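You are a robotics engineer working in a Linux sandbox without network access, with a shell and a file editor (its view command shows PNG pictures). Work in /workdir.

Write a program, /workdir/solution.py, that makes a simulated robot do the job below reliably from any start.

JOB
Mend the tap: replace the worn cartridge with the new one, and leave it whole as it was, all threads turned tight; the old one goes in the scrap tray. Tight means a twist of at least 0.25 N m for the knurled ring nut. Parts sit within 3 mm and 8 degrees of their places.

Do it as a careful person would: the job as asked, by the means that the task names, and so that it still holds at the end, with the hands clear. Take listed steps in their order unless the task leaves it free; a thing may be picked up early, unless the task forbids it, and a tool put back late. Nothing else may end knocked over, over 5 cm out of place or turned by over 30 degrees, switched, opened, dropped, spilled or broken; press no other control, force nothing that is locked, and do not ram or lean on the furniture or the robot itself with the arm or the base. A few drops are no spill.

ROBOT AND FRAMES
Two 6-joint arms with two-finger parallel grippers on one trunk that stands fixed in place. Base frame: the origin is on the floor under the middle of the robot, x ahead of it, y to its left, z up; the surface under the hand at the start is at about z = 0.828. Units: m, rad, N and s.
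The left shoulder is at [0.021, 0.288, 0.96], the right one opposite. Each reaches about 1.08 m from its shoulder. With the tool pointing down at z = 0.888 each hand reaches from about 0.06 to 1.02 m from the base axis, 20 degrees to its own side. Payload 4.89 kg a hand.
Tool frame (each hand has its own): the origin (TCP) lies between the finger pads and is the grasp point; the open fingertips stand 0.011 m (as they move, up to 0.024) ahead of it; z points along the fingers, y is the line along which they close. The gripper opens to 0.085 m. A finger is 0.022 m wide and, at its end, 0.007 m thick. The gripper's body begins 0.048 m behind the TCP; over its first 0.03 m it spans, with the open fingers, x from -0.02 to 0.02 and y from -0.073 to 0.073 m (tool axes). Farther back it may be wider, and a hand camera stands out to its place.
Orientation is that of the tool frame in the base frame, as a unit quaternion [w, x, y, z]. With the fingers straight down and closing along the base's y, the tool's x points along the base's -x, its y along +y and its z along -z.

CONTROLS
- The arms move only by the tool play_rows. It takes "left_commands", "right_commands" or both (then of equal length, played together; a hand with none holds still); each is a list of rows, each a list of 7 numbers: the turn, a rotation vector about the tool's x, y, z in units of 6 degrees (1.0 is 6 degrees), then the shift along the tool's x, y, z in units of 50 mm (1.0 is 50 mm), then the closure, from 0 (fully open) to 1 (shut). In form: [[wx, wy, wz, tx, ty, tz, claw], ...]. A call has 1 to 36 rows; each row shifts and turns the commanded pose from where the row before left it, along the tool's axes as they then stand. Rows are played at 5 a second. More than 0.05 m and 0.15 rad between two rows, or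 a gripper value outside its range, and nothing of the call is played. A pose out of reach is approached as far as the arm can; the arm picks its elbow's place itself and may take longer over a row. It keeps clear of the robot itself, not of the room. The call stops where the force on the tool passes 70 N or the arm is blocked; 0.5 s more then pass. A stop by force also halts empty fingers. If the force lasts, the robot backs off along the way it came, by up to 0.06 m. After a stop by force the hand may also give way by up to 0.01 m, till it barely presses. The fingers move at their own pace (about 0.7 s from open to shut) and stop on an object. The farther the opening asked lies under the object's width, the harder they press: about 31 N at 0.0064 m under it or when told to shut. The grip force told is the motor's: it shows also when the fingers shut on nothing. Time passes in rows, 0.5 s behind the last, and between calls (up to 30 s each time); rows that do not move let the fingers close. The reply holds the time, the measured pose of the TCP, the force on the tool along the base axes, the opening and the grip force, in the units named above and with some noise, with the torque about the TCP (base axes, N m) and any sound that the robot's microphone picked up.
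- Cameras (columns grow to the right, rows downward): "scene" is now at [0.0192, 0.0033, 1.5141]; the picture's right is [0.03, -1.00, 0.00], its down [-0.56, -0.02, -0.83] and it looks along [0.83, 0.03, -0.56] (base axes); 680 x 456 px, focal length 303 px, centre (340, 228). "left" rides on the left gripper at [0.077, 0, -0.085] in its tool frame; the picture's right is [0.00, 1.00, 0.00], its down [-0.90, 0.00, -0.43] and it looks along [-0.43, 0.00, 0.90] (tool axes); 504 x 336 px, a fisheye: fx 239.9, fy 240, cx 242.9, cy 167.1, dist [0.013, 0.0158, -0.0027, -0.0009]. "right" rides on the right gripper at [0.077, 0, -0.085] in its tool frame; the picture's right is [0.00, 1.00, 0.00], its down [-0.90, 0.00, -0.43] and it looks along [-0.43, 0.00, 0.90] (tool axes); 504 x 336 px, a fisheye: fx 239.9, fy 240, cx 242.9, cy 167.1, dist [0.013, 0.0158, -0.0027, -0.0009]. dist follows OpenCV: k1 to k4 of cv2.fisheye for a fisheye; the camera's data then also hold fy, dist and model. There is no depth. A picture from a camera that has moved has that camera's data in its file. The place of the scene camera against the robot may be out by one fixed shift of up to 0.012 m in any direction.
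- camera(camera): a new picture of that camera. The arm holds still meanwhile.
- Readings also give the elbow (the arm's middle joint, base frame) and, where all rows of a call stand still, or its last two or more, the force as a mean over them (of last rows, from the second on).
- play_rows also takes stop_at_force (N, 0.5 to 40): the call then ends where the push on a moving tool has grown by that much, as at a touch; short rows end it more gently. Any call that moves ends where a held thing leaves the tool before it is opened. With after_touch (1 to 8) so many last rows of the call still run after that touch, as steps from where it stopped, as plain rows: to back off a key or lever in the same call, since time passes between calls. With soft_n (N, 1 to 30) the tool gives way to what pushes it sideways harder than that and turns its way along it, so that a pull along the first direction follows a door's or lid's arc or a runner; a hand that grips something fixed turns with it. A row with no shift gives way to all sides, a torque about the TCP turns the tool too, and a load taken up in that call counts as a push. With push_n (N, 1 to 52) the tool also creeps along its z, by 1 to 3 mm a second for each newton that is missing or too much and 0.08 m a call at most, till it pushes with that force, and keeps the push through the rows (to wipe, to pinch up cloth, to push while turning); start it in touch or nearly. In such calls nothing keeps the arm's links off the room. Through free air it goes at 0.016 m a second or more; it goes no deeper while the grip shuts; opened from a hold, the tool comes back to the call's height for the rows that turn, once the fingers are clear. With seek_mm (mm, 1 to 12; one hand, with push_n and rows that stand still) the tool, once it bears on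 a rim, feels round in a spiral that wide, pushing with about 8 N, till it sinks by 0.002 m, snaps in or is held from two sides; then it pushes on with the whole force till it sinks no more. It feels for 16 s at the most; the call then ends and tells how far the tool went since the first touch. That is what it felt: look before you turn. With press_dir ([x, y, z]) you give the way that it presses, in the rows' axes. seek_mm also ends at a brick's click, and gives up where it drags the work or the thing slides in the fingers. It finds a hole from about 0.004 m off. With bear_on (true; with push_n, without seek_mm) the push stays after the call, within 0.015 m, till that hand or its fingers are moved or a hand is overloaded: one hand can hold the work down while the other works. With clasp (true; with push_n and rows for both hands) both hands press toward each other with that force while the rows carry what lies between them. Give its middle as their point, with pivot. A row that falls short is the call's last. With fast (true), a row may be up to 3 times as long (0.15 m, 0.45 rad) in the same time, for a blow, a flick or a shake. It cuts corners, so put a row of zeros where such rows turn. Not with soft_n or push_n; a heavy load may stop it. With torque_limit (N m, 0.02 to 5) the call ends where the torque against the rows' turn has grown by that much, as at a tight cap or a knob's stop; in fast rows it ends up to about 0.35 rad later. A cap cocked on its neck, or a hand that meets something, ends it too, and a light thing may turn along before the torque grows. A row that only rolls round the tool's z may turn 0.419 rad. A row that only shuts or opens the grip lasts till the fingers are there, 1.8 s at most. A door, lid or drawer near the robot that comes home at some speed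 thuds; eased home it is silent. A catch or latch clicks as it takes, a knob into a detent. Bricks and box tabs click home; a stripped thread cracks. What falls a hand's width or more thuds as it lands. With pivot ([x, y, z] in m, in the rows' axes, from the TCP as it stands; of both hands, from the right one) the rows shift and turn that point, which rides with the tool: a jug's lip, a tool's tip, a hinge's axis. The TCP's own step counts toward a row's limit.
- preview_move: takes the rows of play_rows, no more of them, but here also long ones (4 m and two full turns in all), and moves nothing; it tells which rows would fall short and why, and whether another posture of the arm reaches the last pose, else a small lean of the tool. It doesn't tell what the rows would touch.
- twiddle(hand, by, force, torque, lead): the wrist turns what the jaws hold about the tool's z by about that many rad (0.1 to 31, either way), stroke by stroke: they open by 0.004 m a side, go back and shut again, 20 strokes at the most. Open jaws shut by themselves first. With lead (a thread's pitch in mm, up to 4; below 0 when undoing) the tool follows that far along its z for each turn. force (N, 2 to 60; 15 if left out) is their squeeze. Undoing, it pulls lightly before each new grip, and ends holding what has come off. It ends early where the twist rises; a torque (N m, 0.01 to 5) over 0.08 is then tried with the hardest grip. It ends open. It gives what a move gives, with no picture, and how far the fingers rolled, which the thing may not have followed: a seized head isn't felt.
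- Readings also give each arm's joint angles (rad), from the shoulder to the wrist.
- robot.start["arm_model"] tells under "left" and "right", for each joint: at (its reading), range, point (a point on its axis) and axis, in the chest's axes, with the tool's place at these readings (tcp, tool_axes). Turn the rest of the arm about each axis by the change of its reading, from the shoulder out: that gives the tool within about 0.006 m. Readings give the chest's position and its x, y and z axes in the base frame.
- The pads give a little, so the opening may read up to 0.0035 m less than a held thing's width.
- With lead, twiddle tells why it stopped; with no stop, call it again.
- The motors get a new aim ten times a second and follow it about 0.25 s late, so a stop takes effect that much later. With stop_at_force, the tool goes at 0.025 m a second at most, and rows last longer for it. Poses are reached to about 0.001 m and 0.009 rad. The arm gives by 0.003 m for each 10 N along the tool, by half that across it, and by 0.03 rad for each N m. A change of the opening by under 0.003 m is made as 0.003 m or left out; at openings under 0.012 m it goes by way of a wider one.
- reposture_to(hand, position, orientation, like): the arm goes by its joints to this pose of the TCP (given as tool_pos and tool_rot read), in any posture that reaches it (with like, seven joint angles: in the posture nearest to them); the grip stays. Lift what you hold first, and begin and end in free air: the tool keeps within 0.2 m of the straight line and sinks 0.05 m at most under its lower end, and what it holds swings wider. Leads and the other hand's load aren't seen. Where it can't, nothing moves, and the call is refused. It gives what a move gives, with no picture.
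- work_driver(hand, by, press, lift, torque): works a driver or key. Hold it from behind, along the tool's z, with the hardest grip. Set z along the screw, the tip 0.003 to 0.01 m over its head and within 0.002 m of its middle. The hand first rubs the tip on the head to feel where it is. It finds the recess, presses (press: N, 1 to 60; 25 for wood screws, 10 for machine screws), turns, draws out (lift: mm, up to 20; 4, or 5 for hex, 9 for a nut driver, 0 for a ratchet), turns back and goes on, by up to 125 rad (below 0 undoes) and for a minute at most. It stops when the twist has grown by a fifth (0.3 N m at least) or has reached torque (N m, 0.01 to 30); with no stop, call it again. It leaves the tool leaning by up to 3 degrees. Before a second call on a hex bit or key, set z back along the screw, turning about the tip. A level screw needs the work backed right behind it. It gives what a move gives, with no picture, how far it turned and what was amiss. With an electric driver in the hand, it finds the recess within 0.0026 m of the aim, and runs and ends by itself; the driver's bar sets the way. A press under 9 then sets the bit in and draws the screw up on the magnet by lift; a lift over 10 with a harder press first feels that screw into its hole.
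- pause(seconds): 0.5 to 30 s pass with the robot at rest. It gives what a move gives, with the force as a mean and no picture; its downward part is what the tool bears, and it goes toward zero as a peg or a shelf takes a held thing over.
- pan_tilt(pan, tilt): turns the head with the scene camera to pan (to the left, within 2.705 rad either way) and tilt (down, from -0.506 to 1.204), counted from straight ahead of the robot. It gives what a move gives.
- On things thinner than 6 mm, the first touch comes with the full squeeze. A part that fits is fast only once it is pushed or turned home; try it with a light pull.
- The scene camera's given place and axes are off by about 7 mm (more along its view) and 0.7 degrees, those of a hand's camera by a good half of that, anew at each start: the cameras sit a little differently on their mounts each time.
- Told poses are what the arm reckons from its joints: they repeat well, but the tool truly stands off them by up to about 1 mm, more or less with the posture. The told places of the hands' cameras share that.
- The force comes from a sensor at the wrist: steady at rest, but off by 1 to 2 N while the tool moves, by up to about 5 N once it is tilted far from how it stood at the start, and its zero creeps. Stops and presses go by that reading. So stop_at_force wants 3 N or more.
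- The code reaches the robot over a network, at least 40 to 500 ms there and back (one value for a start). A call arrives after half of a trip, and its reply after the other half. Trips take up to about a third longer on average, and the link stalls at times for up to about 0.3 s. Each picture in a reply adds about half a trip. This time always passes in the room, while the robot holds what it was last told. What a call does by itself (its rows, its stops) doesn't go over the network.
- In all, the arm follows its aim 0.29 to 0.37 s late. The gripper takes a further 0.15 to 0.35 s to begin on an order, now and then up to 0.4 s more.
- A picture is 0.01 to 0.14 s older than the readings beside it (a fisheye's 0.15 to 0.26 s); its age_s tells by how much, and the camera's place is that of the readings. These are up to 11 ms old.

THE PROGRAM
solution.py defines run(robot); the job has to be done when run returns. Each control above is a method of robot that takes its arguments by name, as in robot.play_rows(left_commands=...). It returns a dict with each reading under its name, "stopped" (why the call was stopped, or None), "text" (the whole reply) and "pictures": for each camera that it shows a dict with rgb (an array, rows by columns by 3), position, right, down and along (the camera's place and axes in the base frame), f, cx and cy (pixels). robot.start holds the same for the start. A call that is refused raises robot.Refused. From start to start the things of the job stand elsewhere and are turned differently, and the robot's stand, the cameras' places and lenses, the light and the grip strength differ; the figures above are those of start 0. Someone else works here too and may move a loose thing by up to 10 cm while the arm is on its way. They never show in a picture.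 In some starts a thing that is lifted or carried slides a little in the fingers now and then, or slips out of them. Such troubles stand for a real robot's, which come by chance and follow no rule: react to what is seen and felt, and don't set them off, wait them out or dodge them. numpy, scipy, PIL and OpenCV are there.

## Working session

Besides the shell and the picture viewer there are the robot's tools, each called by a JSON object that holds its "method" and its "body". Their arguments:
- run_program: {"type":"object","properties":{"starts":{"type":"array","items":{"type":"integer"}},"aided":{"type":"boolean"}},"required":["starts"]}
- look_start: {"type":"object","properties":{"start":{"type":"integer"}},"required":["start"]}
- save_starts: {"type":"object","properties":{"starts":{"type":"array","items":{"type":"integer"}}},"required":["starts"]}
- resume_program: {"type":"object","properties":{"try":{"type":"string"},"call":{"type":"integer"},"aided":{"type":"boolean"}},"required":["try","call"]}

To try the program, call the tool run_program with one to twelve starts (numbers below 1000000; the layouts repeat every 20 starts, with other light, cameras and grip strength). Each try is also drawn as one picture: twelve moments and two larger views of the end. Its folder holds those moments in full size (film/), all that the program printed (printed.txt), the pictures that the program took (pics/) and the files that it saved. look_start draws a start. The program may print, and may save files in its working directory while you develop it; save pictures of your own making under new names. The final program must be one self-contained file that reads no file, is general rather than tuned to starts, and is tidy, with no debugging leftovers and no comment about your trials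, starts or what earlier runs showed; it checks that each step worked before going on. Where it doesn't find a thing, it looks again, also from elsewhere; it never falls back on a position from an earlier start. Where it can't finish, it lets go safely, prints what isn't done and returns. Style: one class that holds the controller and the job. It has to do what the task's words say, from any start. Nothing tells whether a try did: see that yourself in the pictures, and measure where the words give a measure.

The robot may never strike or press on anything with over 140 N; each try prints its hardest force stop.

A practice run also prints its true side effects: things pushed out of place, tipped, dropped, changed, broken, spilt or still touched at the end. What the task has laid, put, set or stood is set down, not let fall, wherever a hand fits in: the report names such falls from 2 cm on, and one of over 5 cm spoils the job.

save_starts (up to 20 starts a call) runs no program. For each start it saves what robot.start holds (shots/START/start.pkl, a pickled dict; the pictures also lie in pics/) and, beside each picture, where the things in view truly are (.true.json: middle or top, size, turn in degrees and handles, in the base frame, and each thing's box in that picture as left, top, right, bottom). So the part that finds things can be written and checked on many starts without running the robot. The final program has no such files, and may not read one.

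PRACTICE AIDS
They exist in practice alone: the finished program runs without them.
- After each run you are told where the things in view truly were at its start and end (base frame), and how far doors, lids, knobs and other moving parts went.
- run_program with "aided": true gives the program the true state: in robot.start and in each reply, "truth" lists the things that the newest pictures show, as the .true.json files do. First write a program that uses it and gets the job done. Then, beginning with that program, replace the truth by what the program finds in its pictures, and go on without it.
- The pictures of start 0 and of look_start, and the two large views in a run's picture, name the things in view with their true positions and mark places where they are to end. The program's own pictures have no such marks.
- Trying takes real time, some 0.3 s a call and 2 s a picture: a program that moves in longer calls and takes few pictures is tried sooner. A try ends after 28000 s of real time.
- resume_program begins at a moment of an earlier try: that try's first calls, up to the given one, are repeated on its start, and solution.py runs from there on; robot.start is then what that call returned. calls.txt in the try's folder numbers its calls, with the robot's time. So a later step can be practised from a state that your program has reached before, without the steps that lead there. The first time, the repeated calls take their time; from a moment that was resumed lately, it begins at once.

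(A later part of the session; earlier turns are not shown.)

{"method": "run_program", "body": {"starts": [40,41,42,43,44,45,46,47,48,49], "aided": true}}

```text
start 40: the program ran to its end; ended at 672 s after 320 calls; force stops 0; side effects: none; picture: runs/032_start40/film.png
truly, at the start (base frame, m): spare mixer tap middle [0.641, -0.061, 0.895], turned -92.0 degrees; new cartridge middle [0.626, 0.15, 0.868], turned 168.0 degrees; cover dome middle [0.672, -0.062, 0.964], turned -92.0 degrees; tap lever middle [0.639, -0.06, 0.999], turned -92.0 degrees; scrap tray top [0.573, -0.257, 0.832], turned -104.0 degrees; tap parts tray middle [0.621, 0.235, 0.834], turned -82.0 degrees; scrap tray middle [0.573, -0.257, 0.843], turned -104.0 degrees; measuring jug middle [0.84, 0.27, 0.9], turned 110.0 degrees; reading glasses middle [0.81, 0.05, 0.849], turned -78.0 degrees
truly, at the end (base frame, m): spare mixer tap middle [0.641, -0.061, 0.895], turned -92.0 degrees; cover dome middle [0.672, -0.062, 0.964], turned -93.0 degrees; tap lever middle [0.639, -0.06, 0.999], turned -93.0 degrees; worn cartridge middle [0.574, -0.258, 0.868], turned -104.0 degrees; scrap tray top [0.573, -0.257, 0.832], turned -104.0 degrees
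truly, parts that move: battery tester test button slides from 0 (shut) to 3 (open) mm: -0 at the start, -0 to -0 on the way, -0 at the end; scent diffuser mist button slides from 0 (shut) to 3 (open) mm: -0 at the start, -0 to -0 on the way, -0 at the end; ultraviolet box lid turns from 0 (shut) to 100 (open) degrees: -0 at the start, -0 to -0 on the way, -0 at the end; top right bench drawer slides from 0 (shut) to 380 (open) mm: 0 at the start, 0 to 0 on the way, 0 at the end; top centre bench drawer slides from 0 (shut) to 380 (open) mm: 0 at the start, 0 to 0 on the way, 0 at the end; wax warmer heat dial turns from 0 (shut) to 180 (open) degrees: 0 at the start, 0 to 0 on the way, 0 at the end
t 672.1 calls 320 cpu 32 troubles 0 The tap is mended.

start 41: the program ran to its end; ended at 685 s after 315 calls; force stops 0; side effects: none; picture: runs/032_start41/film.png
truly, at the start (base frame, m): spare mixer tap middle [0.739, 0.056, 0.895], turned -65.0 degrees; new cartridge middle [0.748, 0.244, 0.868], turned -97.0 degrees; cover dome middle [0.766, 0.069, 0.964], turned -65.0 degrees; tap lever middle [0.737, 0.055, 0.999], turned -65.0 degrees; scrap tray top [0.757, -0.202, 0.832], turned -68.0 degrees; tap parts tray middle [0.694, 0.322, 0.834], turned -93.0 degrees
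truly, at the end (base frame, m): spare mixer tap middle [0.739, 0.056, 0.895], turned -65.0 degrees; cover dome middle [0.766, 0.069, 0.964], turned -65.0 degrees; tap lever middle [0.737, 0.055, 0.999], turned -65.0 degrees; worn cartridge middle [0.759, -0.202, 0.868], turned -68.0 degrees; scrap tray top [0.757, -0.202, 0.832], turned -68.0 degrees
truly, parts that move: battery tester test button slides from 0 (shut) to 3 (open) mm: -0 at the start, -0 to -0 on the way, -0 at the end; ultraviolet box lid turns from 0 (shut) to 100 (open) degrees: -0 at the start, -0 to -0 on the way, -0 at the end; ultraviolet box start button slides from 0 (shut) to 3 (open) mm: -0 at the start, -0 to -0 on the way, -0 at the end; scent diffuser mist button slides from 0 (shut) to 3 (open) mm: -0 at the start, -0 to -0 on the way, -0 at the end; top centre bench drawer slides from 0 (shut) to 380 (open) mm: 0 at the start, 0 to 0 on the way, 0 at the end; wax warmer heat dial turns from 0 (shut) to 180 (open) degrees: 0 at the start, 0 to 0 on the way, 0 at the end; middle centre bench drawer slides from 0 (shut) to 380 (open) mm: 0 at the start, 0 to 0 on the way, 0 at the end; top right bench drawer slides from 0 (shut) to 380 (open) mm: 0 at the start, 0 to 0 on the way, 0 at the end
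t 685.2 calls 315 cpu 34 troubles 0 The tap is mended.

start 42: the program ran to its end; ended at 728 s after 350 calls; force stops 0; side effects: none; picture: runs/032_start42/film.png
truly, at the start (base frame, m): spare mixer tap middle [0.663, 0.047, 0.895], turned -113.0 degrees; new cartridge middle [0.692, 0.23, 0.868], turned -135.0 degrees; cover dome middle [0.692, 0.035, 0.964], turned -113.0 degrees; tap lever middle [0.662, 0.048, 0.999], turned -113.0 degrees; scrap tray top [0.666, -0.15, 0.832], turned -85.0 degrees; scrap tray middle [0.666, -0.15, 0.843], turned -85.0 degrees
truly, at the end (base frame, m): spare mixer tap middle [0.663, 0.047, 0.895], turned -113.0 degrees; cover dome middle [0.692, 0.035, 0.964], turned -113.0 degrees; tap lever middle [0.662, 0.048, 0.999], turned -113.0 degrees; worn cartridge middle [0.666, -0.147, 0.868], turned -123.0 degrees; scrap tray top [0.666, -0.15, 0.832], turned -85.0 degrees
truly, parts that move: scent diffuser lid turns from 0 (shut) to 110 (open) degrees: -0 at the start, -0 to -0 on the way, -0 at the end; battery tester test button slides from 0 (shut) to 3 (open) mm: -0 at the start, -0 to -0 on the way, -0 at the end; scent diffuser mist button slides from 0 (shut) to 3 (open) mm: -0 at the start, -0 to -0 on the way, -0 at the end; ultraviolet box lid turns from 0 (shut) to 100 (open) degrees: -0 at the start, -0 to -0 on the way, -0 at the end; top right bench drawer slides from 0 (shut) to 380 (open) mm: 0 at the start, 0 to 0 on the way, 0 at the end; top centre bench drawer slides from 0 (shut) to 380 (open) mm: 0 at the start, 0 to 0 on the way, 0 at the end; wax warmer heat dial turns from 0 (shut) to 180 (open) degrees: 0 at the start, 0 to 0 on the way, 0 at the end;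 middle centre bench drawer slides from 0 (shut) to 380 (open) mm: 0 at the start, 0 to 0 on the way, 0 at the end
t 727.4 calls 350 cpu 40 troubles 1 The tap is mended.

start 43: the program ran to its end; ended at 655 s after 327 calls; force stops 0; side effects: none; picture: runs/032_start43/film.png
truly, at the start (base frame, m): spare mixer tap middle [0.596, 0.132, 0.895], turned -112.0 degrees; new cartridge middle [0.612, 0.32, 0.868], turned -76.0 degrees; cover dome middle [0.625, 0.12, 0.964], turned -112.0 degrees; tap lever middle [0.595, 0.133, 0.999], turned -112.0 degrees; scrap tray top [0.656, -0.117, 0.832], turned -86.0 degrees; tap parts tray middle [0.614, 0.39, 0.834], turned -90.0 degrees; scrap tray middle [0.656, -0.117, 0.843], turned -86.0 degrees; measuring jug middle [0.84, 0.42, 0.9], turned 110.0 degrees; reading glasses middle [0.81, 0.2, 0.849], turned -78.0 degrees; rechargeable battery middle [0.78, -0.1, 0.853], turned -80.0 degrees
truly, at the end (base frame, m): spare mixer tap middle [0.597, 0.132, 0.895], turned -112.0 degrees; cover dome middle [0.625, 0.12, 0.964], turned -112.0 degrees; tap lever middle [0.595, 0.132, 0.999], turned -111.0 degrees; worn cartridge middle [0.656, -0.115, 0.868], turned -117.0 degrees; scrap tray top [0.656, -0.117, 0.832], turned -86.0 degrees
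truly, parts that move: battery tester test button slides from 0 (shut) to 3 (open) mm: -0 at the start, -0 to -0 on the way, -0 at the end; ultraviolet box lid turns from 0 (shut) to 100 (open) degrees: -0 at the start, -0 to -0 on the way, -0 at the end; ultraviolet box start button slides from 0 (shut) to 3 (open) mm: -0 at the start, -0 to -0 on the way, -0 at the end; top centre bench drawer slides from 0 (shut) to 380 (open) mm: 0 at the start, 0 to 0 on the way, 0 at the end; wax warmer heat dial turns from 0 (shut) to 180 (open) degrees: 0 at the start, 0 to 0 on the way, 0 at the end; middle centre bench drawer slides from 0 (shut) to 380 (open) mm: 0 at the start, 0 to 0 on the way, 0 at the end; top right bench drawer slides from 0 (shut) to 380 (open) mm: 0 at the start, 0 to 0 on the way, 0 at the end; scent diffuser mist button slides from 0 (shut) to 3 (open) mm: -0 at the start, -0 to -0 on the way, -0 at the end
t 654.5 calls 327 cpu 35 troubles 0 The tap is mended.

start 44: the program ran to its end; ended at 684 s after 353 calls; force stops 0; side effects: none; picture: runs/032_start44/film.png
truly, at the start (base frame, m): spare mixer tap middle [0.559, 0.069, 0.895], turned -59.0 degrees; new cartridge middle [0.585, 0.251, 0.868], turned 61.0 degrees; cover dome middle [0.585, 0.085, 0.964], turned -59.0 degrees; tap lever middle [0.557, 0.068, 0.999], turned -59.0 degrees; scrap tray top [0.511, -0.137, 0.832], turned -99.0 degrees; scrap tray middle [0.511, -0.137, 0.843], turned -99.0 degrees; tap parts tray middle [0.564, 0.34, 0.834], turned -90.0 degrees; measuring jug middle [0.79, 0.37, 0.9], turned 110.0 degrees; rechargeable battery middle [0.73, -0.15, 0.853], turned -80.0 degrees; rechargeable battery middle [0.75, -0.115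, 0.853], turned -80.0 degrees; mixer tap leaflet middle [0.561, 0.709, 0.961], turned -96.0 degrees; wax disc middle [0.75, 0.56, 0.836], turned -80.0 degrees
truly, at the end (base frame, m): spare mixer tap middle [0.559, 0.069, 0.895], turned -59.0 degrees; cover dome middle [0.585, 0.085, 0.964], turned -64.0 degrees; tap lever middle [0.557, 0.069, 0.999], turned -60.0 degrees; worn cartridge middle [0.512, -0.138, 0.868], turned -68.0 degrees; scrap tray top [0.511, -0.137, 0.832], turned -99.0 degrees; mixer tap leaflet middle [0.561, 0.709, 0.961], turned -96.0 degrees
truly, parts that move: battery tester test button slides from 0 (shut) to 3 (open) mm: -0 at the start, -0 to -0 on the way, -0 at the end; ultraviolet box lid turns from 0 (shut) to 100 (open) degrees: -0 at the start, -0 to -0 on the way, -0 at the end; top centre bench drawer slides from 0 (shut) to 380 (open) mm: 0 at the start, 0 to 0 on the way, 0 at the end; wax warmer heat dial turns from 0 (shut) to 180 (open) degrees: 0 at the start, 0 to 0 on the way, 0 at the end; middle centre bench drawer slides from 0 (shut) to 380 (open) mm: 0 at the start, 0 to 0 on the way, 0 at the end; top right bench drawer slides from 0 (shut) to 380 (open) mm: 0 at the start, 0 to 0 on the way, 0 at the end
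t 683.9 calls 353 cpu 39 troubles 1 The tap is mended.

start 45: the program ran to its end; ended at 679 s after 333 calls; force stops 0; side effects: none; picture: runs/032_start45/film.png
truly, at the start (base frame, m): spare mixer tap middle [0.602, 0.007, 0.895], turned -111.0 degrees; new cartridge middle [0.557, 0.187, 0.868], turned 175.0 degrees; cover dome middle [0.631, -0.004, 0.964], turned -111.0 degrees; tap lever middle [0.6, 0.008, 0.999], turned -111.0 degrees; scrap tray top [0.529, -0.236, 0.832], turned -81.0 degrees; tap parts tray middle [0.564, 0.279, 0.834], turned -92.0 degrees; measuring jug middle [0.79, 0.32, 0.9], turned 110.0 degrees; scrap tray middle [0.529, -0.236, 0.843], turned -81.0 degrees; reading glasses middle [0.76, 0.1, 0.849], turned -78.0 degrees; rechargeable battery middle [0.73, -0.2, 0.853], turned -80.0 degrees; battery tester test button middle [0.746, -0.284, 0.851], slid to -0.0 (shut 0.0, open 0.003); rechargeable battery middle [0.75, -0.165, 0.853], turned -80.0 degrees; wax disc middle [0.75, 0.51, 0.836], turned -80.0 degrees; brass bangle middle [0.865, 0.18, 0.832], turned -90.0 degrees
truly, at the end (base frame, m): spare mixer tap middle [0.602, 0.007, 0.895], turned -111.0 degrees; cover dome middle [0.631, -0.004, 0.964], turned -111.0 degrees; tap lever middle [0.6, 0.008, 0.999], turned -110.0 degrees; worn cartridge middle [0.528, -0.236, 0.868], turned -110.0 degrees; scrap tray top [0.529, -0.236, 0.832], turned -81.0 degrees; mixer tap leaflet middle [0.573, 0.66, 0.961], turned -92.0 degrees
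truly, parts that move: battery tester test button slides from 0 (shut) to 3 (open) mm: -0 at the start, -0 to -0 on the way, -0 at the end; scent diffuser lid turns from 0 (shut) to 110 (open) degrees: -0 at the start, -0 to -0 on the way, -0 at the end; scent diffuser mist button slides from 0 (shut) to 3 (open) mm: -0 at the start, -0 to -0 on the way, -0 at the end; ultraviolet box lid turns from 0 (shut) to 100 (open) degrees: -0 at the start, -0 to -0 on the way, -0 at the end; ultraviolet box start button slides from 0 (shut) to 3 (open) mm: -0 at the start, -0 to -0 on the way, -0 at the end; top centre bench drawer slides from 0 (shut) to 380 (open) mm: 0 at the start, 0 to 0 on the way, 0 at the end; wax warmer heat dial turns from 0 (shut) to 180 (open) degrees: 0 at the start, 0 to 0 on the way, 0 at the end; top right bench drawer slides from 0 (shut) to 380 (open) mm: 0 at the start, 0 to 0 on the way, 0 at the end
t 678.7 calls 333 cpu 34 troubles 0 The tap is mended.

start 46: the program ran to its end; ended at 719 s after 366 calls; force stops 0; side effects: none; picture: runs/032_start46/film.png
truly, at the start (base frame, m): spare mixer tap middle [0.6, 0.034, 0.895], turned -71.0 degrees; new cartridge middle [0.527, 0.221, 0.868], turned 68.0 degrees; cover dome middle [0.629, 0.044, 0.964], turned -71.0 degrees; tap lever middle [0.599, 0.033, 0.999], turned -71.0 degrees; scrap tray top [0.668, -0.175, 0.832], turned -82.0 degrees; tap parts tray middle [0.598, 0.327, 0.834], turned -87.0 degrees
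truly, at the end (base frame, m): spare mixer tap middle [0.6, 0.034, 0.895], turned -71.0 degrees; cover dome middle [0.629, 0.044, 0.964], turned -71.0 degrees; tap lever middle [0.599, 0.033, 0.999], turned -71.0 degrees; worn cartridge middle [0.669, -0.174, 0.868], turned -78.0 degrees; scrap tray top [0.668, -0.175, 0.832], turned -82.0 degrees
truly, parts that move: battery tester test button slides from 0 (shut) to 3 (open) mm: -0 at the start, -0 to -0 on the way, -0 at the end; ultraviolet box lid turns from 0 (shut) to 100 (open) degrees: -0 at the start, -0 to -0 on the way, -0 at the end; top centre bench drawer slides from 0 (shut) to 380 (open) mm: 0 at the start, 0 to 0 on the way, 0 at the end; wax warmer heat dial turns from 0 (shut) to 180 (open) degrees: 0 at the start, 0 to 0 on the way, 0 at the end; ultrasonic cleaner start button slides from 0 (shut) to 3 (open) mm: -0 at the start, -0 to -0 on the way, -0 at the end; middle centre bench drawer slides from 0 (shut) to 380 (open) mm: 0 at the start, 0 to 0 on the way, 0 at the end; top right bench drawer slides from 0 (shut) to 380 (open) mm: 0 at the start, 0 to 0 on the way, 0 at the end; electric toothbrush power button slides from 0 (shut) to 3 (open) mm: -0 at the start, -0 to -0 on the way, -0 at the end
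t 718.9 calls 366 cpu 43 troubles 1 The tap is mended.

start 47: the program ran to its end; ended at 712 s after 362 calls; force stops 0; side effects: none; picture: runs/032_start47/film.png
truly, at the start (base frame, m): spare mixer tap middle [0.57, -0.034, 0.895], turned -89.0 degrees; new cartridge middle [0.537, 0.172, 0.868], turned 77.0 degrees; cover dome middle [0.601, -0.034, 0.964], turned -89.0 degrees; tap lever middle [0.568, -0.034, 0.999], turned -89.0 degrees; scrap tray top [0.523, -0.234, 0.832], turned -71.0 degrees; tap parts tray middle [0.51, 0.276, 0.834], turned -96.0 degrees; measuring jug middle [0.74, 0.32, 0.9], turned 110.0 degrees; reading glasses middle [0.71, 0.1, 0.849], turned -78.0 degrees; scrap tray middle [0.523, -0.234, 0.843], turned -71.0 degrees
truly, at the end (base frame, m): spare mixer tap middle [0.57, -0.034, 0.895], turned -89.0 degrees; cover dome middle [0.601, -0.034, 0.964], turned -90.0 degrees; tap lever middle [0.568, -0.034, 0.999], turned -89.0 degrees; worn cartridge middle [0.524, -0.234, 0.868], turned -101.0 degrees; scrap tray top [0.523, -0.234, 0.832], turned -71.0 degrees; mixer tap leaflet middle [0.531, 0.767, 0.961], turned -88.0 degrees
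truly, parts that move: battery tester test button slides from 0 (shut) to 3 (open) mm: -0 at the start, -0 to -0 on the way, -0 at the end; scent diffuser lid turns from 0 (shut) to 110 (open) degrees: -0 at the start, -0 to -0 on the way, -0 at the end; scent diffuser mist button slides from 0 (shut) to 3 (open) mm: -0 at the start, -0 to -0 on the way, -0 at the end; ultraviolet box lid turns from 0 (shut) to 100 (open) degrees: -0 at the start, -0 to -0 on the way, -0 at the end; ultraviolet box start button slides from 0 (shut) to 3 (open) mm: -0 at the start, -0 to -0 on the way, -0 at the end; top centre bench drawer slides from 0 (shut) to 380 (open) mm: 0 at the start, 0 to 0 on the way, 0 at the end; wax warmer heat dial turns from 0 (shut) to 180 (open) degrees: 0 at the start, 0 to 0 on the way, 0 at the end; middle centre bench drawer slides from 0 (shut) to 380 (open) mm: 0 at the start, 0 to 0 on the way, 0 at the end
t 711.9 calls 362 cpu 48 troubles 1 The tap is mended.

start 48: the program ran to its end; ended at 769 s after 338 calls; force stops 0; side effects: none; picture: runs/032_start48/film.png
truly, at the start (base frame, m): spare mixer tap middle [0.689, -0.102, 0.895], turned -101.0 degrees; new cartridge middle [0.693, 0.104, 0.868], turned 131.0 degrees; cover dome middle [0.719, -0.108, 0.964], turned -101.0 degrees; tap lever middle [0.687, -0.102, 0.999], turned -101.0 degrees; scrap tray top [0.714, -0.354, 0.832], turned -99.0 degrees; scrap tray middle [0.714, -0.354, 0.843], turned -99.0 degrees
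truly, at the end (base frame, m): spare mixer tap middle [0.689, -0.102, 0.895], turned -101.0 degrees; cover dome middle [0.719, -0.108, 0.964], turned -104.0 degrees; tap lever middle [0.687, -0.102, 0.999], turned -101.0 degrees; worn cartridge middle [0.717, -0.353, 0.868], turned -99.0 degrees; scrap tray top [0.714, -0.354, 0.832], turned -99.0 degrees
truly, parts that move: scent diffuser mist button slides from 0 (shut) to 3 (open) mm: -0 at the start, -0 to -0 on the way, -0 at the end; battery tester test button slides from 0 (shut) to 3 (open) mm: -0 at the start, -0 to -0 on the way, -0 at the end; ultraviolet box lid turns from 0 (shut) to 100 (open) degrees: -0 at the start, -0 to -0 on the way, -0 at the end; ultraviolet box start button slides from 0 (shut) to 3 (open) mm: -0 at the start, -0 to -0 on the way, -0 at the end; electric toothbrush power button slides from 0 (shut) to 3 (open) mm: -0 at the start, -0 to -0 on the way, -0 at the end; wax warmer heat dial turns from 0 (shut) to 180 (open) degrees: 0 at the start, 0 to 0 on the way, 0 at the end; top centre bench drawer slides from 0 (shut) to 380 (open) mm: 0 at the start, 0 to 0 on the way, 0 at the end; middle centre bench drawer slides from 0 (shut) to 380 (open) mm: 0 at the start, 0 to 0 on the way, 0 at the end
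t 768.5 calls 338 cpu 35 troubles 0 The tap is mended.

start 49: the program ran to its end; ended at 4355 s after 1871 calls; force stops 0; side effects: none; picture: runs/032_start49/film.png
truly, at the start (base frame, m): spare mixer tap middle [0.527, 0.045, 0.895], turned -120.0 degrees; new cartridge middle [0.555, 0.212, 0.868], turned 61.0 degrees; cover dome middle [0.554, 0.03, 0.964], turned -120.0 degrees; tap lever middle [0.525, 0.046, 0.999], turned -120.0 degrees; scrap tray top [0.553, -0.192, 0.832], turned -100.0 degrees; tap parts tray middle [0.507, 0.316, 0.834], turned -84.0 degrees; reading glasses middle [0.71, 0.15, 0.849], turned -78.0 degrees; measuring jug middle [0.74, 0.37, 0.9], turned 110.0 degrees; scrap tray middle [0.553, -0.192, 0.843], turned -100.0 degrees; rechargeable battery middle [0.68, -0.15, 0.853], turned -80.0 degrees; silver ring middle [0.68, 0.01, 0.832], turned -90.0 degrees; rechargeable battery middle [0.7, -0.115, 0.853], turned -80.0 degrees; battery tester test button middle [0.696, -0.234, 0.851], slid to -0.0 (shut 0.0, open 0.003)
truly, at the end (base frame, m): spare mixer tap middle [0.527, 0.045, 0.895], turned -120.0 degrees; new cartridge middle [0.555, 0.212, 0.868], turned 61.0 degrees; knurled ring nut middle [0.564, 0.312, 0.84], turned -6.0 degrees; cover dome middle [0.463, 0.266, 0.847], turned -115.0 degrees; tap lever middle [0.471, 0.37, 0.849], turned -114.0 degrees; worn cartridge middle [0.557, 0.016, 0.977], turned -172.0 degrees; scrap tray top [0.553, -0.192, 0.832], turned -100.0 degrees; mixer tap leaflet middle [0.505, 0.701, 0.961], turned -88.0 degrees
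truly, parts that move: battery tester test button slides from 0 (shut) to 3 (open) mm: -0 at the start, -0 to -0 on the way, -0 at the end; ultraviolet box lid turns from 0 (shut) to 100 (open) degrees: -0 at the start, -0 to -0 on the way, -0 at the end; ultraviolet box start button slides from 0 (shut) to 3 (open) mm: -0 at the start, -0 to -0 on the way, -0 at the end; top centre bench drawer slides from 0 (shut) to 380 (open) mm: 0 at the start, 0 to 0 on the way, 0 at the end; wax warmer heat dial turns from 0 (shut) to 180 (open) degrees: 0 at the start, 0 to 0 on the way, 0 at the end; middle centre bench drawer slides from 0 (shut) to 380 (open) mm: 0 at the start, 0 to 0 on the way, 0 at the end; scent diffuser lid turns from 0 (shut) to 110 (open) degrees: -0 at the start, -0 to -0 on the way, -0 at the end; top right bench drawer slides from 0 (shut) to 380 (open) mm: 0 at the start, 0 to 0 on the way, 0 at the end
t 4354.6 calls 1871 cpu 1346 troubles 10 Not done: put the worn cartridge in the scrap tray; put in the new cartridge; screw the ring nut tig
```

```bash
cd /workdir && cat src/50_job.py
```

```text
# ---------------------------------------------------------------------------------------------- the job

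BENCH = 0.828
TRAVEL = BENCH + 0.224      # a TCP height at which the hand and its load pass over the tap
OVERVIEW = BENCH + 0.31
WORKPLACE = pose((0.62, 0, BENCH))
FULL_OPENING = 0.085
SPARE = 0.016               # how much wider than a part the fingers open round it
STANDOFF = 0.08             # how far the hands keep back before and after one passes a part to the other
FLOORS = {"tap": 0.01, "parts tray": 0.004, "scrap tray": 0.004}
ANY_TURN = tuple(step * TURN / 12 for step in (0, 1, -1, 2, -2, 3, -3, 4, -4, 5, -5, 6))
SQUARE_TURNS = tuple(step * TURN / 4 for step in (0, 1, -1, 2))

# Ways to pinch a part that lies: a point, the opening there, and the closing direction unless it is round there.
LEVER_PINCHES = [((0, 0, 0.007), 0.0415, (1, 0, 0)), ((-0.042, 0, 0.026), 0.0176, (0, 1, 0)),
                 ((-0.042, 0, 0.026), 0.006, (0, 0, 1)), ((-0.062, 0, 0.028), 0.006, (0, 0, 1))]
CARTRIDGE_PINCHES = [((0, 0, 0.02), 0.035, None), ((0, 0, 0.052), 0.0236, None), ((0, 0, 0.067), 0.009, None)]

# seat: the height of the part's foot over the tap's. rests: the most that it stays over its seat when put on right.
# width, grip: the opening that holds it upright, and the TCP's height over its foot then.
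# keyed: the turns against it at which it can be gripped, where its yaw matters.
PARTS = {
    "lever": SimpleNamespace(seat=0.153, rests=0.007, width=0.0415, grip=0.025, keyed=(0, np.pi),
                             pinches=LEVER_PINCHES, tray="parts tray"),
    "dome": SimpleNamespace(seat=0.120, rests=0.008, width=0.056, grip=0.024, keyed=(),
                            pinches=[((0, 0, 0.011), 0.056, None)], tray="parts tray"),
    "nut": SimpleNamespace(seat=0.125, rests=0.0075, width=0.049, grip=0.0235, keyed=(),
                           pinches=[((0, 0, 0.005), 0.049, None)], tray="parts tray"),
    "new cartridge": SimpleNamespace(seat=0.100, rests=0.0025, width=0.012, grip=0.0775, keyed=SQUARE_TURNS,
                                     pinches=CARTRIDGE_PINCHES, tray="parts tray"),
    "worn cartridge": SimpleNamespace(seat=0.100, rests=0.0025, width=0.023, grip=0.0655, keyed=(),
                                      pinches=CARTRIDGE_PINCHES, tray="scrap tray"),
}
THREAD_PITCH, THREAD_TURNS, STROKE = 0.0015, 3.1, 5.18
TIGHT = 0.42                # N m, with a margin over what the job asks for

# How far a fit may move a pose: shifts along and turns about x, y and z.
ON_BENCH = np.array([0.02, 0.02, 0, 0, 0, 0.2])
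ROUGHLY = np.array([0.02, 0.02, 0.008, 0, 0, 0.2])
IN_FINGERS = np.array([0.00005, 0.0002, 0.001, 0.002, 0.002, 0.01])
MOUNT = np.array([0.004, 0.004, 0.004, 0.007, 0.007, 0.007])
SEEN, CLEAR = 0.3, 0.5      # the least match that counts as seeing a thing, and one that leaves no doubt


def require(plan, complaint):
    if plan is None:
        raise RuntimeError(complaint)
    return plan


class TapRepair:
    """Holds what is known about the hands and the things, and does the job. A failed check raises RuntimeError."""

    def __init__(self, robot):
        self.robot = robot
        self.readings = robot.start
        self.left, self.right = (
            SimpleNamespace(side=side, model=robot.start["arm_model"][side], opening=FULL_OPENING, mount=None,
                            views=[], holds=None, grip=None, width=None, stance=None,
                            rest=tool_down((0.33, y, BENCH + 0.44)))
            for side, y in (("left", 0.66), ("right", -0.66)))
        self.places = {}                                            # poses of the things that stand by themselves
        self.stack = ["worn cartridge", "nut", "dome", "lever"]     # what is fitted to the tap
        self.strayed = set()                                        # parts that have to be looked for
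        self.engaged = THREAD_TURNS * TURN                          # how far the nut is turned onto its thread
        self.sounds = []
        self.setbacks = 0

    def run(self):
        steps = [("find the tap and the trays", self.survey),
                 ("take off the lever", lambda: self.put_away(self.left, "lever")),
                 ("take off the dome", lambda: self.put_away(self.left, "dome")),
                 ("take off the ring nut", lambda: self.put_away(self.left, "nut")),
                 ("put the worn cartridge in the scrap tray", lambda: self.put_away(self.right, "worn cartridge")),
                 ("put in the new cartridge", self.put_in_cartridge),
                 ("screw the ring nut tight", self.screw_on),
                 ("press on the dome", lambda: self.press_on("dome")),
                 ("press on the lever", lambda: self.press_on("lever")),
                 ("check the scrap tray", self.check_scrap)]
        while steps and self.attempt(*steps[0]):
            steps.pop(0)
        for hand in (self.left, self.right):
            self.withdraw(hand)
        print("Not done: " + "; ".join(text for text, _ in steps) if steps else "The tap is mended.")

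    def attempt(self, text, step):
        """Do a step. Where one of its checks fails, free the hands and take it up again from how things then stand."""
        for self.setbacks in range(10):
            try:
                for hand in (self.left, self.right):
                    self.back_off(hand)
                    if hand.holds:
                        self.put_down(hand)
                step()
                return True
            except (RuntimeError, self.robot.Refused) as trouble:
                print(f"Trouble while trying to {text}: {trouble}")
        return False

    def withdraw(self, hand):
        """Take the hand clear of the work. What it still holds is first lowered onto what is under it."""
        try:
            if hand.holds:
                for _ in range(5):
                    if self.touch(hand, 0.07, 6):
                        break
                self.release(hand)
            self.back_off(hand)
            self.go(hand, self.raised(hand, self.tool(hand), hand.rest[2, 3] - 0.1))
            self.go(hand, hand.rest)
        except (RuntimeError, self.robot.Refused) as trouble:
            print(f"Trouble while trying to clear the {hand.side} hand: {trouble}")

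    # ------------------------------------------------------------------------------------------ moving

    def tool(self, hand):
        w, x, y, z = self.readings[hand.side + "_tool_rot"]
        return pose(self.readings[hand.side + "_tool_pos"], Rotation.from_quat([x, y, z, w]).as_rotvec())

    def width(self, hand):
        return self.readings[hand.side + "_gripper_width"]

    def twist(self, hand):
        return self.readings[hand.side + "_ft_torque"][2]

    def chest(self):
        return pose(self.readings["chest position"], rotation_vector(np.transpose(self.readings["chest axes"])))

    def joints(self, hand, target):
        """The joint angles that put the tool at the target, or None where the arm has no room for that."""
        joints, error = arm_joints(hand.model, inverse(self.chest()) @ target, hand.model["at"])
        joints[6] = wrap(joints[6])
        low, high = np.transpose(hand.model["range"])
        margin = np.array([0.05, 0.05, 0, 0.15, 0.05, 0.05, 0.04])
        free = np.all((joints >= low + margin) & (joints <= high - margin)) and np.sin(joints[5]) > 0.2
        return joints if free and error < 1e-3 else None

    def within_reach(self, hand, target):
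        """The target, drawn toward the shoulder and turned off the wrist's stop as far as need be."""
        inward = unit((carry(self.chest(), np.array(hand.model["point"][0])) - target[:3, 3]) * [1, 1, 0])
        for pull in np.linspace(0, 0.7, 15) ** 2:
            for turn in (0, 0.3):
                if self.joints(hand, spun(shifted(target, pull * inward), turn)) is not None:
                    return spun(shifted(target, pull * inward), turn)
        raise RuntimeError(f"the {hand.side} hand cannot get near its aim")

    def over(self, hand, where, height, yaw=0.0, pitch=0.0):
        return self.within_reach(hand, tool_down((*where[:2, 3], height), yaw, pitch))

    def raised(self, hand, target, height=TRAVEL):
        return self.within_reach(hand, shifted(target, max(height - target[2, 3], 0) * UP))

    def wrist_middle(self, hand):
        """The tool yaw over the tap at which the wrist is in the middle of its range."""
        tool = self.over(hand, self.places["tap"], TRAVEL)
        return yaw_of(tool) - self.joints(hand, tool)[6] * np.sign(hand.model["axis"][6][2])

    def play(self, hand, rows, **options):
        """Play rows of (turn, shift) at the hand's opening. Returns why they were stopped, if they were."""
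        claw = 1 - hand.opening / FULL_OPENING
        rows = [[*map(float, row / np.repeat([np.radians(6), 0.05], 3)), float(claw)] for row in rows]
        for done in range(0, len(rows), 36):
            self.readings = self.robot.play_rows(**{hand.side + "_commands": rows[done:done + 36]}, **options)
            self.sounds.append(str(self.readings.get("heard")))
            if hand.holds and self.width(hand) < max(hand.width - 0.005, 0.002):
                self.note_slip(hand)
            if self.readings["stopped"]:
                break
        return self.readings["stopped"]

    def note_slip(self, hand):
        """The fingers have closed further: the part is gone, or they have caught it higher up.

        Over the tap they may have caught the cartridge in its stead, so there the load is set back at once.
        """
        self.readings, name = self.robot.pause(seconds=2), hand.holds
        if self.width(hand) < 0.002:
            raise RuntimeError(f"the {self.let_go(hand)} slipped out of the fingers")
        hand.width = self.width(hand)
        hand.grip = inverse(self.tool(hand)) @ shifted(self.tool(hand) @ hand.grip, -0.015 * UP)
        if "cartridge" not in name and distance(self.tool(hand), self.places["tap"]) < 0.015:
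            self.touch(hand, 0.06, 6)
            self.release(hand)
            if self.stack == ["worn cartridge"]:
                self.strayed.add("worn cartridge")
        raise RuntimeError(f"the {name} slid in the fingers")

    def wait(self, hand, rows=2, **options):
        return self.play(hand, np.zeros((rows, 6)), **options)

    def set_opening(self, hand, opening):
        hand.opening = min(opening, FULL_OPENING)
        self.wait(hand, 1)

    def move(self, hand, target, speed=0.2, **options):
        """Go straight to the target, turning the way that the wrist allows. Returns the reason of a stop."""
        start, chest = self.tool(hand), self.chest()
        now, _ = arm_joints(hand.model, inverse(chest) @ start, self.readings[hand.side + "_joint angles"])
        then = self.joints(hand, target)
        way, turn = target[:3, 3] - start[:3, 3], rotation_vector(inverse(start) @ target)
        short = np.linalg.norm(way) < 0.08 and np.linalg.norm(turn) < 0.04
        if then is None and not short:
            raise RuntimeError(f"the {hand.side} hand cannot reach its aim")

        def turned(part):
            if short:
                return start @ pose(turn=part * turn)
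            return chest @ arm_pose(hand.model, now + part * (then - now))[0]

        rate = 12 * max(angle_between(turned(part), turned(part + 1 / 12)) for part in np.arange(12) / 12)
        count = int(max(np.linalg.norm(way) / (speed / 5), rate / 0.145)) + 1
        rows, aim = [], start
        for part in np.arange(1, count + 1) / count:
            ahead = turned(part)
            ahead[:3, 3] = start[:3, 3] + part * way
            if np.linalg.norm(ahead[:3, 3] - aim[:3, 3]) < 0.12 * MM:   # the arm ignores shorter shifts
                ahead[:3, 3] = aim[:3, 3]
            step = inverse(aim) @ ahead
            rows.append(np.r_[rotation_vector(step), step[:3, 3]])
            aim = ahead
        return self.play(hand, rows, **options)

    def go(self, hand, target, within=0.004, **options):
        """Move to the target through free air, and see that the tool got there."""
        options.setdefault("speed", 0.1 if hand.holds else 0.2)
        for _ in range(3):
            stopped = self.move(hand, target, **options)
            off = max(np.linalg.norm(target[:3, 3] - self.tool(hand)[:3, 3]),
                      0.08 * angle_between(target, self.tool(hand)))
            if off < within or (stopped and "stop_at_force" not in options):
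                break
        if off > 0.005:
            raise RuntimeError(f"the {hand.side} hand fell short of its aim")

    def touch(self, hand, depth, force):
        """Lower the tool slowly by up to this depth. Tells whether it met this force on the way."""
        return bool(self.move(hand, shifted(self.tool(hand), -depth * UP), speed=0.012, stop_at_force=force))

    def travel(self, hand, target):
        """Go to the target over the top of everything, with the other hand out of the way."""
        other = self.right if hand is self.left else self.left
        if distance(self.tool(other), other.rest) > 0.02:
            self.withdraw(other)
        start = self.tool(hand)
        if distance(start, target) > 0.025 or angle_between(start, target) > 0.3:
            for waypoint in (start, target):
                if waypoint[2, 3] < TRAVEL - 0.004:
                    self.go(hand, self.raised(hand, waypoint))
        self.go(hand, target)

    def back_off(self, hand):
        """Free the hand of whatever it was doing: up from the work, with its load if that comes along."""
        if not hand.holds and hand.opening == 0:
            self.set_opening(hand, self.width(hand) + SPARE)
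        rise = min(TRAVEL - 0.01 - self.tool(hand)[2, 3], 0.055)
        if rise > 0.005 and self.move(hand, shifted(self.tool(hand), rise * UP), stop_at_force=18) and hand.holds:
            self.release(hand)
            self.back_off(hand)

    # ------------------------------------------------------------------------------------------ looking

    def bodies(self, name):
        if name != "tap":
            return [(SHAPES[name], np.eye(4))]
        return [(SHAPES["tap"], np.eye(4)), (SHAPES["socket"], pose(0.12 * UP)),
                *[(SHAPES[part], pose(PARTS[part].seat * UP)) for part in self.stack]]

    def tap_bodies(self):
        return placed(make_group(self.bodies("tap"), self.places["tap"], 0))

    def seat(self, name):
        return self.places["tap"] @ pose(PARTS[name].seat * UP)

    def place_of(self, name):
        risen = THREAD_PITCH * np.clip(THREAD_TURNS - self.engaged / TURN, 0, THREAD_TURNS) * (name == "nut")
        return shifted(self.seat(name), risen * UP) if name in self.stack else self.places[name]

    def standing(self, but):
        """The parts that are known to stand by themselves, but for one."""
        return [name for name in PARTS if name in self.places and name not in self.strayed and name != but]
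< truncated lines 283-589 >
...ree(np.vstack([hand_points(width), hand_points(width + SPARE)]))
        taker = np.vstack([hand_points(part.width), hand_points(part.width + SPARE)])
        place = pose(self.places["parts tray"][:3, 3] + [0, -0.08, 0.35])
        for turn in part.keyed or np.arctan2(grip[1, 1], grip[1, 0]) + np.array([0, np.pi]):
            within = tool_down((part.grip - 0.009) * UP, turn, -0.4) @ pose((0, 0, -0.012))
            room = giver.query(carry(grip @ within, taker), distance_upper_bound=0.012)[0].min()
            across = unit((grip @ within)[:3, 2] - UP)
            sideways = pose(turn=unit(np.cross(across, [0, 1, 0])) * np.arccos(across[1]))
            for yaw, roll in product((0, 0.4, -0.4, 0.8, -0.8), ANY_TURN) if room > 0.007 else ():
                left = spun(place, yaw) @ pose(turn=(0, roll, 0)) @ sideways
                right = left @ grip @ within
                if max(left[2, 2], right[2, 2]) < 0.1:
                    cost = left[2, 2] + right[2, 2] + 0.3 * abs(yaw) - 60 * min(room, 0.012)
                    plans.append((cost, left, right, within))
        for _, left, right, within in sorted(plans, key=first):
            if all(self.joints(hand, spun(tool @ pose((0, 0, -back), (0, 0, play)), play)) is not None
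                   for back, play in product((STANDOFF, 0), (-0.06, 0.06))
                   for hand, tool in ((self.right, right), (self.left, left))):
                return left, inverse(within)
        return None

    def shut(self, hand, name, width):
        self.set_opening(hand, 0)
        if abs(self.width(hand) - width) > 0.005 or self.width(hand) < 0.002:
            raise RuntimeError(f"the fingers did not shut on the {name}")

    def close_on(self, hand, name, tool, width):
        """Lower the open fingers round the part and shut them on it."""
        self.go(hand, shifted(tool, min(self.tool(hand)[2, 3] - tool[2, 3] - 0.012, 0.05) * UP))
        self.go(hand, tool, 0.8 * MM, stop_at_force=8)
        self.shut(hand, name, width)

    def stand_up(self, name):
        """Pass the part that the left hand has picked up lying to the right, which sets it down upright."""
        giver, taker, back = self.left, self.right, pose((0, 0, -STANDOFF))
        self.look(giver)
        tool, grip = require(self.meeting(name, giver.grip, giver.width), f"the {name} cannot be passed on like this")
        self.set_opening(taker, PARTS[name].width + SPARE)
        self.travel(giver, tool)
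        self.look(giver)
        tool = self.tool(giver) @ giver.grip @ inverse(grip)
        try:
            self.go(taker, tool @ back)
            self.go(taker, tool, 1.2 * MM, stop_at_force=8)
            self.shut(taker, name, PARTS[name].width)
            taker.holds, taker.width, taker.grip, taker.stance = name, self.width(taker), grip, np.eye(4)
        finally:
            empty, full = (giver, taker) if taker.holds else (taker, giver)
            empty.holds = None
            self.set_opening(empty, max(empty.opening, self.width(empty) + SPARE * (empty.opening == 0)))
            for hand in (empty, full):
                self.move(hand, self.tool(hand) @ back, speed=0.05)
        self.put_down(taker)

    def hover_over(self, hand, tool):
        return self.raised(hand, tool, min(tool[2, 3] + 0.075, TRAVEL))

    def pick_up(self, hand, name):
        """Get a part into the hand, from the tap or wherever it is. One that is to be fitted is stood up first."""
        if name in self.strayed:
            self.find(hand, name)
        if tilt_of(self.place_of(name)) > 0.7:
            self.strayed.add(name)
            tool, grip, width = self.lying_grip(hand, name)
            self.set_opening(hand, width + SPARE)
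            self.travel(hand, self.hover_over(hand, tool))
            self.close_on(hand, name, tool, width)
            self.lift(hand, name, grip, self.places[name])
            if name == "worn cartridge":
                return
            self.stand_up(name)
        self.set_opening(hand, PARTS[name].width + SPARE)
        self.approach(hand, "tap" if name in self.stack else name,
                      lambda: self.hover_over(hand, self.upright_grip(hand, name)))
        tool = self.upright_grip(hand, name)
        if name not in self.stack:
            self.strayed.add(name)
        self.close_on(hand, name, tool, PARTS[name].width)
        if name == "nut" and name in self.stack:
            self.unscrew(hand)
        self.lift(hand, name, inverse(self.tool(hand)) @ self.place_of(name), np.eye(4))

    def lift(self, hand, name, grip, stance):
        """Lift the part that the fingers have shut on, at this pose in them. It is to be set down in this stance."""
        start, fitted = self.tool(hand), name in self.stack
        hand.holds, hand.width, hand.grip, hand.stance = name, self.width(hand), grip, stance
        self.note_strayed(name)
        if self.move(hand, shifted(start, 0.012 * UP), speed=0.015, stop_at_force=8 if name == "nut" else 20):
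            self.release(hand)
            if fitted or distance(start, self.places["tap"]) < 0.01:
                self.note_fitted(name)
            raise RuntimeError(f"the {name} does not come free")
        for rise in np.linspace(0.012, np.clip(TRAVEL - 0.012 - start[2, 3], 0.012, 0.06), 3)[1:]:
            self.go(hand, shifted(start, rise * UP), stop_at_force=10)

    def let_go(self, hand):
        """Note that the hand holds its part no more, and where the part then was."""
        name, hand.holds = hand.holds, None
        self.places[name] = self.tool(hand) @ hand.grip
        return name

    def release(self, hand):
        self.let_go(hand)
        self.set_opening(hand, self.width(hand) + SPARE)

    def note_strayed(self, name):
        self.places[name] = self.place_of(name)
        self.stack = [part for part in self.stack if part != name]
        self.strayed.add(name)

    def note_fitted(self, name):
        self.places.pop(name, None)
        self.strayed.discard(name)
        self.stack.append(name)

    def put_down(self, hand):
        """Set the held part down in its tray, and see that it stands there if it is meant to."""
        name = hand.holds

        def target():
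            return require(self.berth(hand, name, hand.grip, hand.width, hand.stance), f"the {name} has no room")

        def hover():
            tool = target()
            return self.over(hand, tool, BENCH + 0.19, yaw_of(tool))

        view = self.approach(hand, PARTS[name].tray, hover)
        for part in self.standing(name):
            if (PARTS[part].tray == PARTS[name].tray and in_sight(view, carry(self.places[part], HULLS[part])).all()
                    and match(view, [(SHAPES[part], self.places[part])], grid(0.003, 0.001)).max() < 0.7 * SEEN):
                self.measure(view, part)
        tool = target()
        self.travel(hand, self.raised(hand, tool, tool[2, 3] + 0.1))
        self.go(hand, shifted(tool, 0.025 * UP), speed=0.06)
        if not any(self.touch(hand, self.tool(hand)[2, 3] - tool[2, 3] + 0.018, 3.5)
                   and self.tool(hand)[2, 3] < tool[2, 3] + 0.014 for _ in range(3)):
            raise RuntimeError(f"the {name} did not touch down in its tray")
        self.release(hand)
        self.go(hand, self.tool(hand) @ pose((0, 0, -0.04)), speed=0.05)
        self.go(hand, shifted(self.tool(hand), 0.03 * UP))
        if tilt_of(hand.stance) == 0:
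            self.places[name] = upright(self.floor_under(self.places[name])[1], yaw_of(self.places[name]))
            if not self.measure(self.look(hand), name):
                raise RuntimeError(f"the {name} does not stand where it was set down")
            self.strayed.discard(name)
        elif name == "worn cartridge":
            self.find(hand, name)

    # ------------------------------------------------------------------------------------------ taking apart

    def in_tray(self, name):
        if name not in self.standing(None):
            return False
        middle = pose(middle_of(name, self.places[name]))
        return self.floor_under(middle, 0.012)[0] == PARTS[name].tray and middle[2, 3] < BENCH + 0.045

    def put_away(self, hand, name):
        """Set a part down in its tray, from the tap or from wherever it has got to."""
        if self.setbacks < 6 or not self.in_tray(name):
            self.pick_up(hand, name)
            self.put_down(hand)
        if not self.in_tray(name):
            raise RuntimeError(f"the {name} is not in its tray")

    def regrip_nut(self, hand, yaw):
        """Open the fingers, turn them to this yaw round the nut, and shut them on it again."""
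        self.set_opening(hand, PARTS["nut"].width + SPARE)
        tool = tool_down(carry(self.place_of("nut"), (PARTS["nut"].grip - 0.0015) * UP), yaw)
        self.go(hand, tool, 0.8 * MM)
        self.set_opening(hand, 0)
        if abs(self.width(hand) - PARTS["nut"].width) > 0.004:
            raise RuntimeError("the fingers did not shut on the nut")
        return tool

    def unscrew(self, hand):
        """Turn the nut back stroke by stroke, following its thread, until it is free."""
        middle = self.wrist_middle(hand)
        if self.engaged <= 0:   # a nut that has caught on the thread's start comes free once it is turned in a little
            self.move(hand, spun(self.regrip_nut(hand, middle), -1.5), torque_limit=0.3)
            self.engaged = 1.5
        while self.engaged > -0.15 * TURN:
            tool = self.regrip_nut(hand, middle - STROKE / 2)
            if self.move(hand, shifted(spun(tool, STROKE), THREAD_PITCH * STROKE / TURN * UP), torque_limit=0.7):
                raise RuntimeError("the nut binds")
            self.engaged -= STROKE
        self.regrip_nut(hand, middle)

    def check_scrap(self):
        """See that the worn cartridge is still in the scrap tray, and put it back if it is not."""
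        hand, name = self.right, "worn cartridge"
        view = self.approach(hand, "scrap tray", lambda: self.over(hand, self.places["scrap tray"], BENCH + 0.17))
        if name in self.strayed or not self.measure(view, name):
            self.find(hand, name)
        if not self.in_tray(name):
            self.put_away(hand, name)

    # ------------------------------------------------------------------------------------------ building up

    def gap(self, hand):
        """How far the held part is over its seat."""
        return (self.tool(hand) @ hand.grip)[2, 3] - self.seat(hand.holds)[2, 3]

    def offer(self, hand, name):
        """Fetch a part and lower it onto the tap until it rests on or just over its seat."""
        def target():
            turns = [0] if PARTS[name].keyed else ANY_TURN
            return require(self.choose(hand, [spun(self.seat(name), turn) @ inverse(hand.grip) for turn in turns], 0),
                           f"the {name} cannot be brought to its seat in this grip")

        def lower():
            if not self.touch(hand, max(self.gap(hand), 0) + 0.009, 6):
                raise RuntimeError(f"the {name} meets nothing at its seat")
            return self.gap(hand) < PARTS[name].rests

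        self.pick_up(hand, name)
        self.approach(hand, "tap", lambda: self.raised(hand, target()))
        entry = 0.04 if name == "new cartridge" else 0.178 - PARTS[name].seat
        self.go(hand, shifted(target(), entry * UP), 0.8 * MM)
        if lower() or lower():
            return
        self.look(hand)
        if lower():
            return
        self.wait(hand, 8, push_n=8, seek_mm=4)
        if lower():
            return
        for wiggle in (0.1, -0.2) if PARTS[name].keyed else ():
            self.move(hand, spun(self.tool(hand), wiggle), push_n=5, torque_limit=0.2)
            if lower():
                return
        raise RuntimeError(f"the {name} does not go onto its seat")

    def confirm(self, hand, name):
        """Lift the open hand, and see that the part sits at its seat."""
        self.back_off(hand)
        self.stack = [part for part in self.stack if part != name]
        view = self.look(hand)
        view.blockers.append((SHAPES[name], self.seat(name)))
        self.measure(view, "tap")
        view.blockers[-1:] = self.tap_bodies()
        shifts = np.outer(np.arange(-2, 12) * MM, UP)
        where = shifted(self.seat(name), shifts[match(view, [(SHAPES[name], self.seat(name))], shifts).argmax()])
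        group = make_group(self.bodies(name), where, [0.0001, 0.0001, 0.004, 0, 0, 0.1])
        fit([view], [group])
        self.places[name] = group.pose
        if match(view, placed(group))[0] < 0.7 * SEEN or group.pose[2, 3] > self.seat(name)[2, 3] + 0.003:
            self.strayed.add(name)
            raise RuntimeError(f"the {name} is not at its seat")
        self.note_fitted(name)

    def put_in_cartridge(self):
        self.offer(self.left, "new cartridge")
        self.release(self.left)
        self.confirm(self.left, "new cartridge")

    def press_on(self, name):
        """Put the dome or the lever on, and press on its top with the fingertips until it snaps home."""
        hand, opening = self.left, 0.55 * PARTS[name].width
        self.sounds.clear()
        self.offer(hand, name)
        self.release(hand)
        above = carry(self.seat(name), (HULLS[name][:, 2].max() + finger_reach(opening) + 0.014) * UP)
        self.go(hand, tool_down(above, yaw_of(self.tool(hand))), 1.2 * MM)
        self.set_opening(hand, opening)
        for force in (26, 40):
            self.touch(hand, 0.045, force)
            if any("snap" in sound for sound in self.sounds):
                return self.confirm(hand, name)
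        raise RuntimeError(f"the {name} did not snap home")

    def screw_on(self):
        """Put the nut on, run it down its thread, and turn it in small steps until it is tight."""
        hand = self.left
        self.offer(hand, "nut")
        self.release(hand)
        self.note_fitted("nut")
        middle, self.engaged = self.wrist_middle(hand), 0
        for _ in range(7):
            tool = self.regrip_nut(hand, middle + STROKE / 2)
            wrist = self.readings[hand.side + "_joint angles"][6]
            stopped = self.move(hand, spun(tool, -STROKE), push_n=3, torque_limit=0.15)
            self.engaged += abs(self.readings[hand.side + "_joint angles"][6] - wrist)
            if stopped and self.engaged > (THREAD_TURNS - 0.6) * TURN:
                break
        else:
            raise RuntimeError("the nut does not run down its thread")
        self.set_opening(hand, PARTS["nut"].width + SPARE)
        zero, twists = self.twist(hand), [0, 0]
        self.regrip_nut(hand, middle + STROKE / 2)
        while np.mean(twists[-3:]) < TIGHT:
            if len(twists) > 80:
                raise RuntimeError("the nut does not get tight")
            self.move(hand, spun(self.tool(hand), -0.035))
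            twists.append(self.twist(hand) - zero)
        self.confirm(hand, "nut")


def run(robot):
    TapRepair(robot).run()
```

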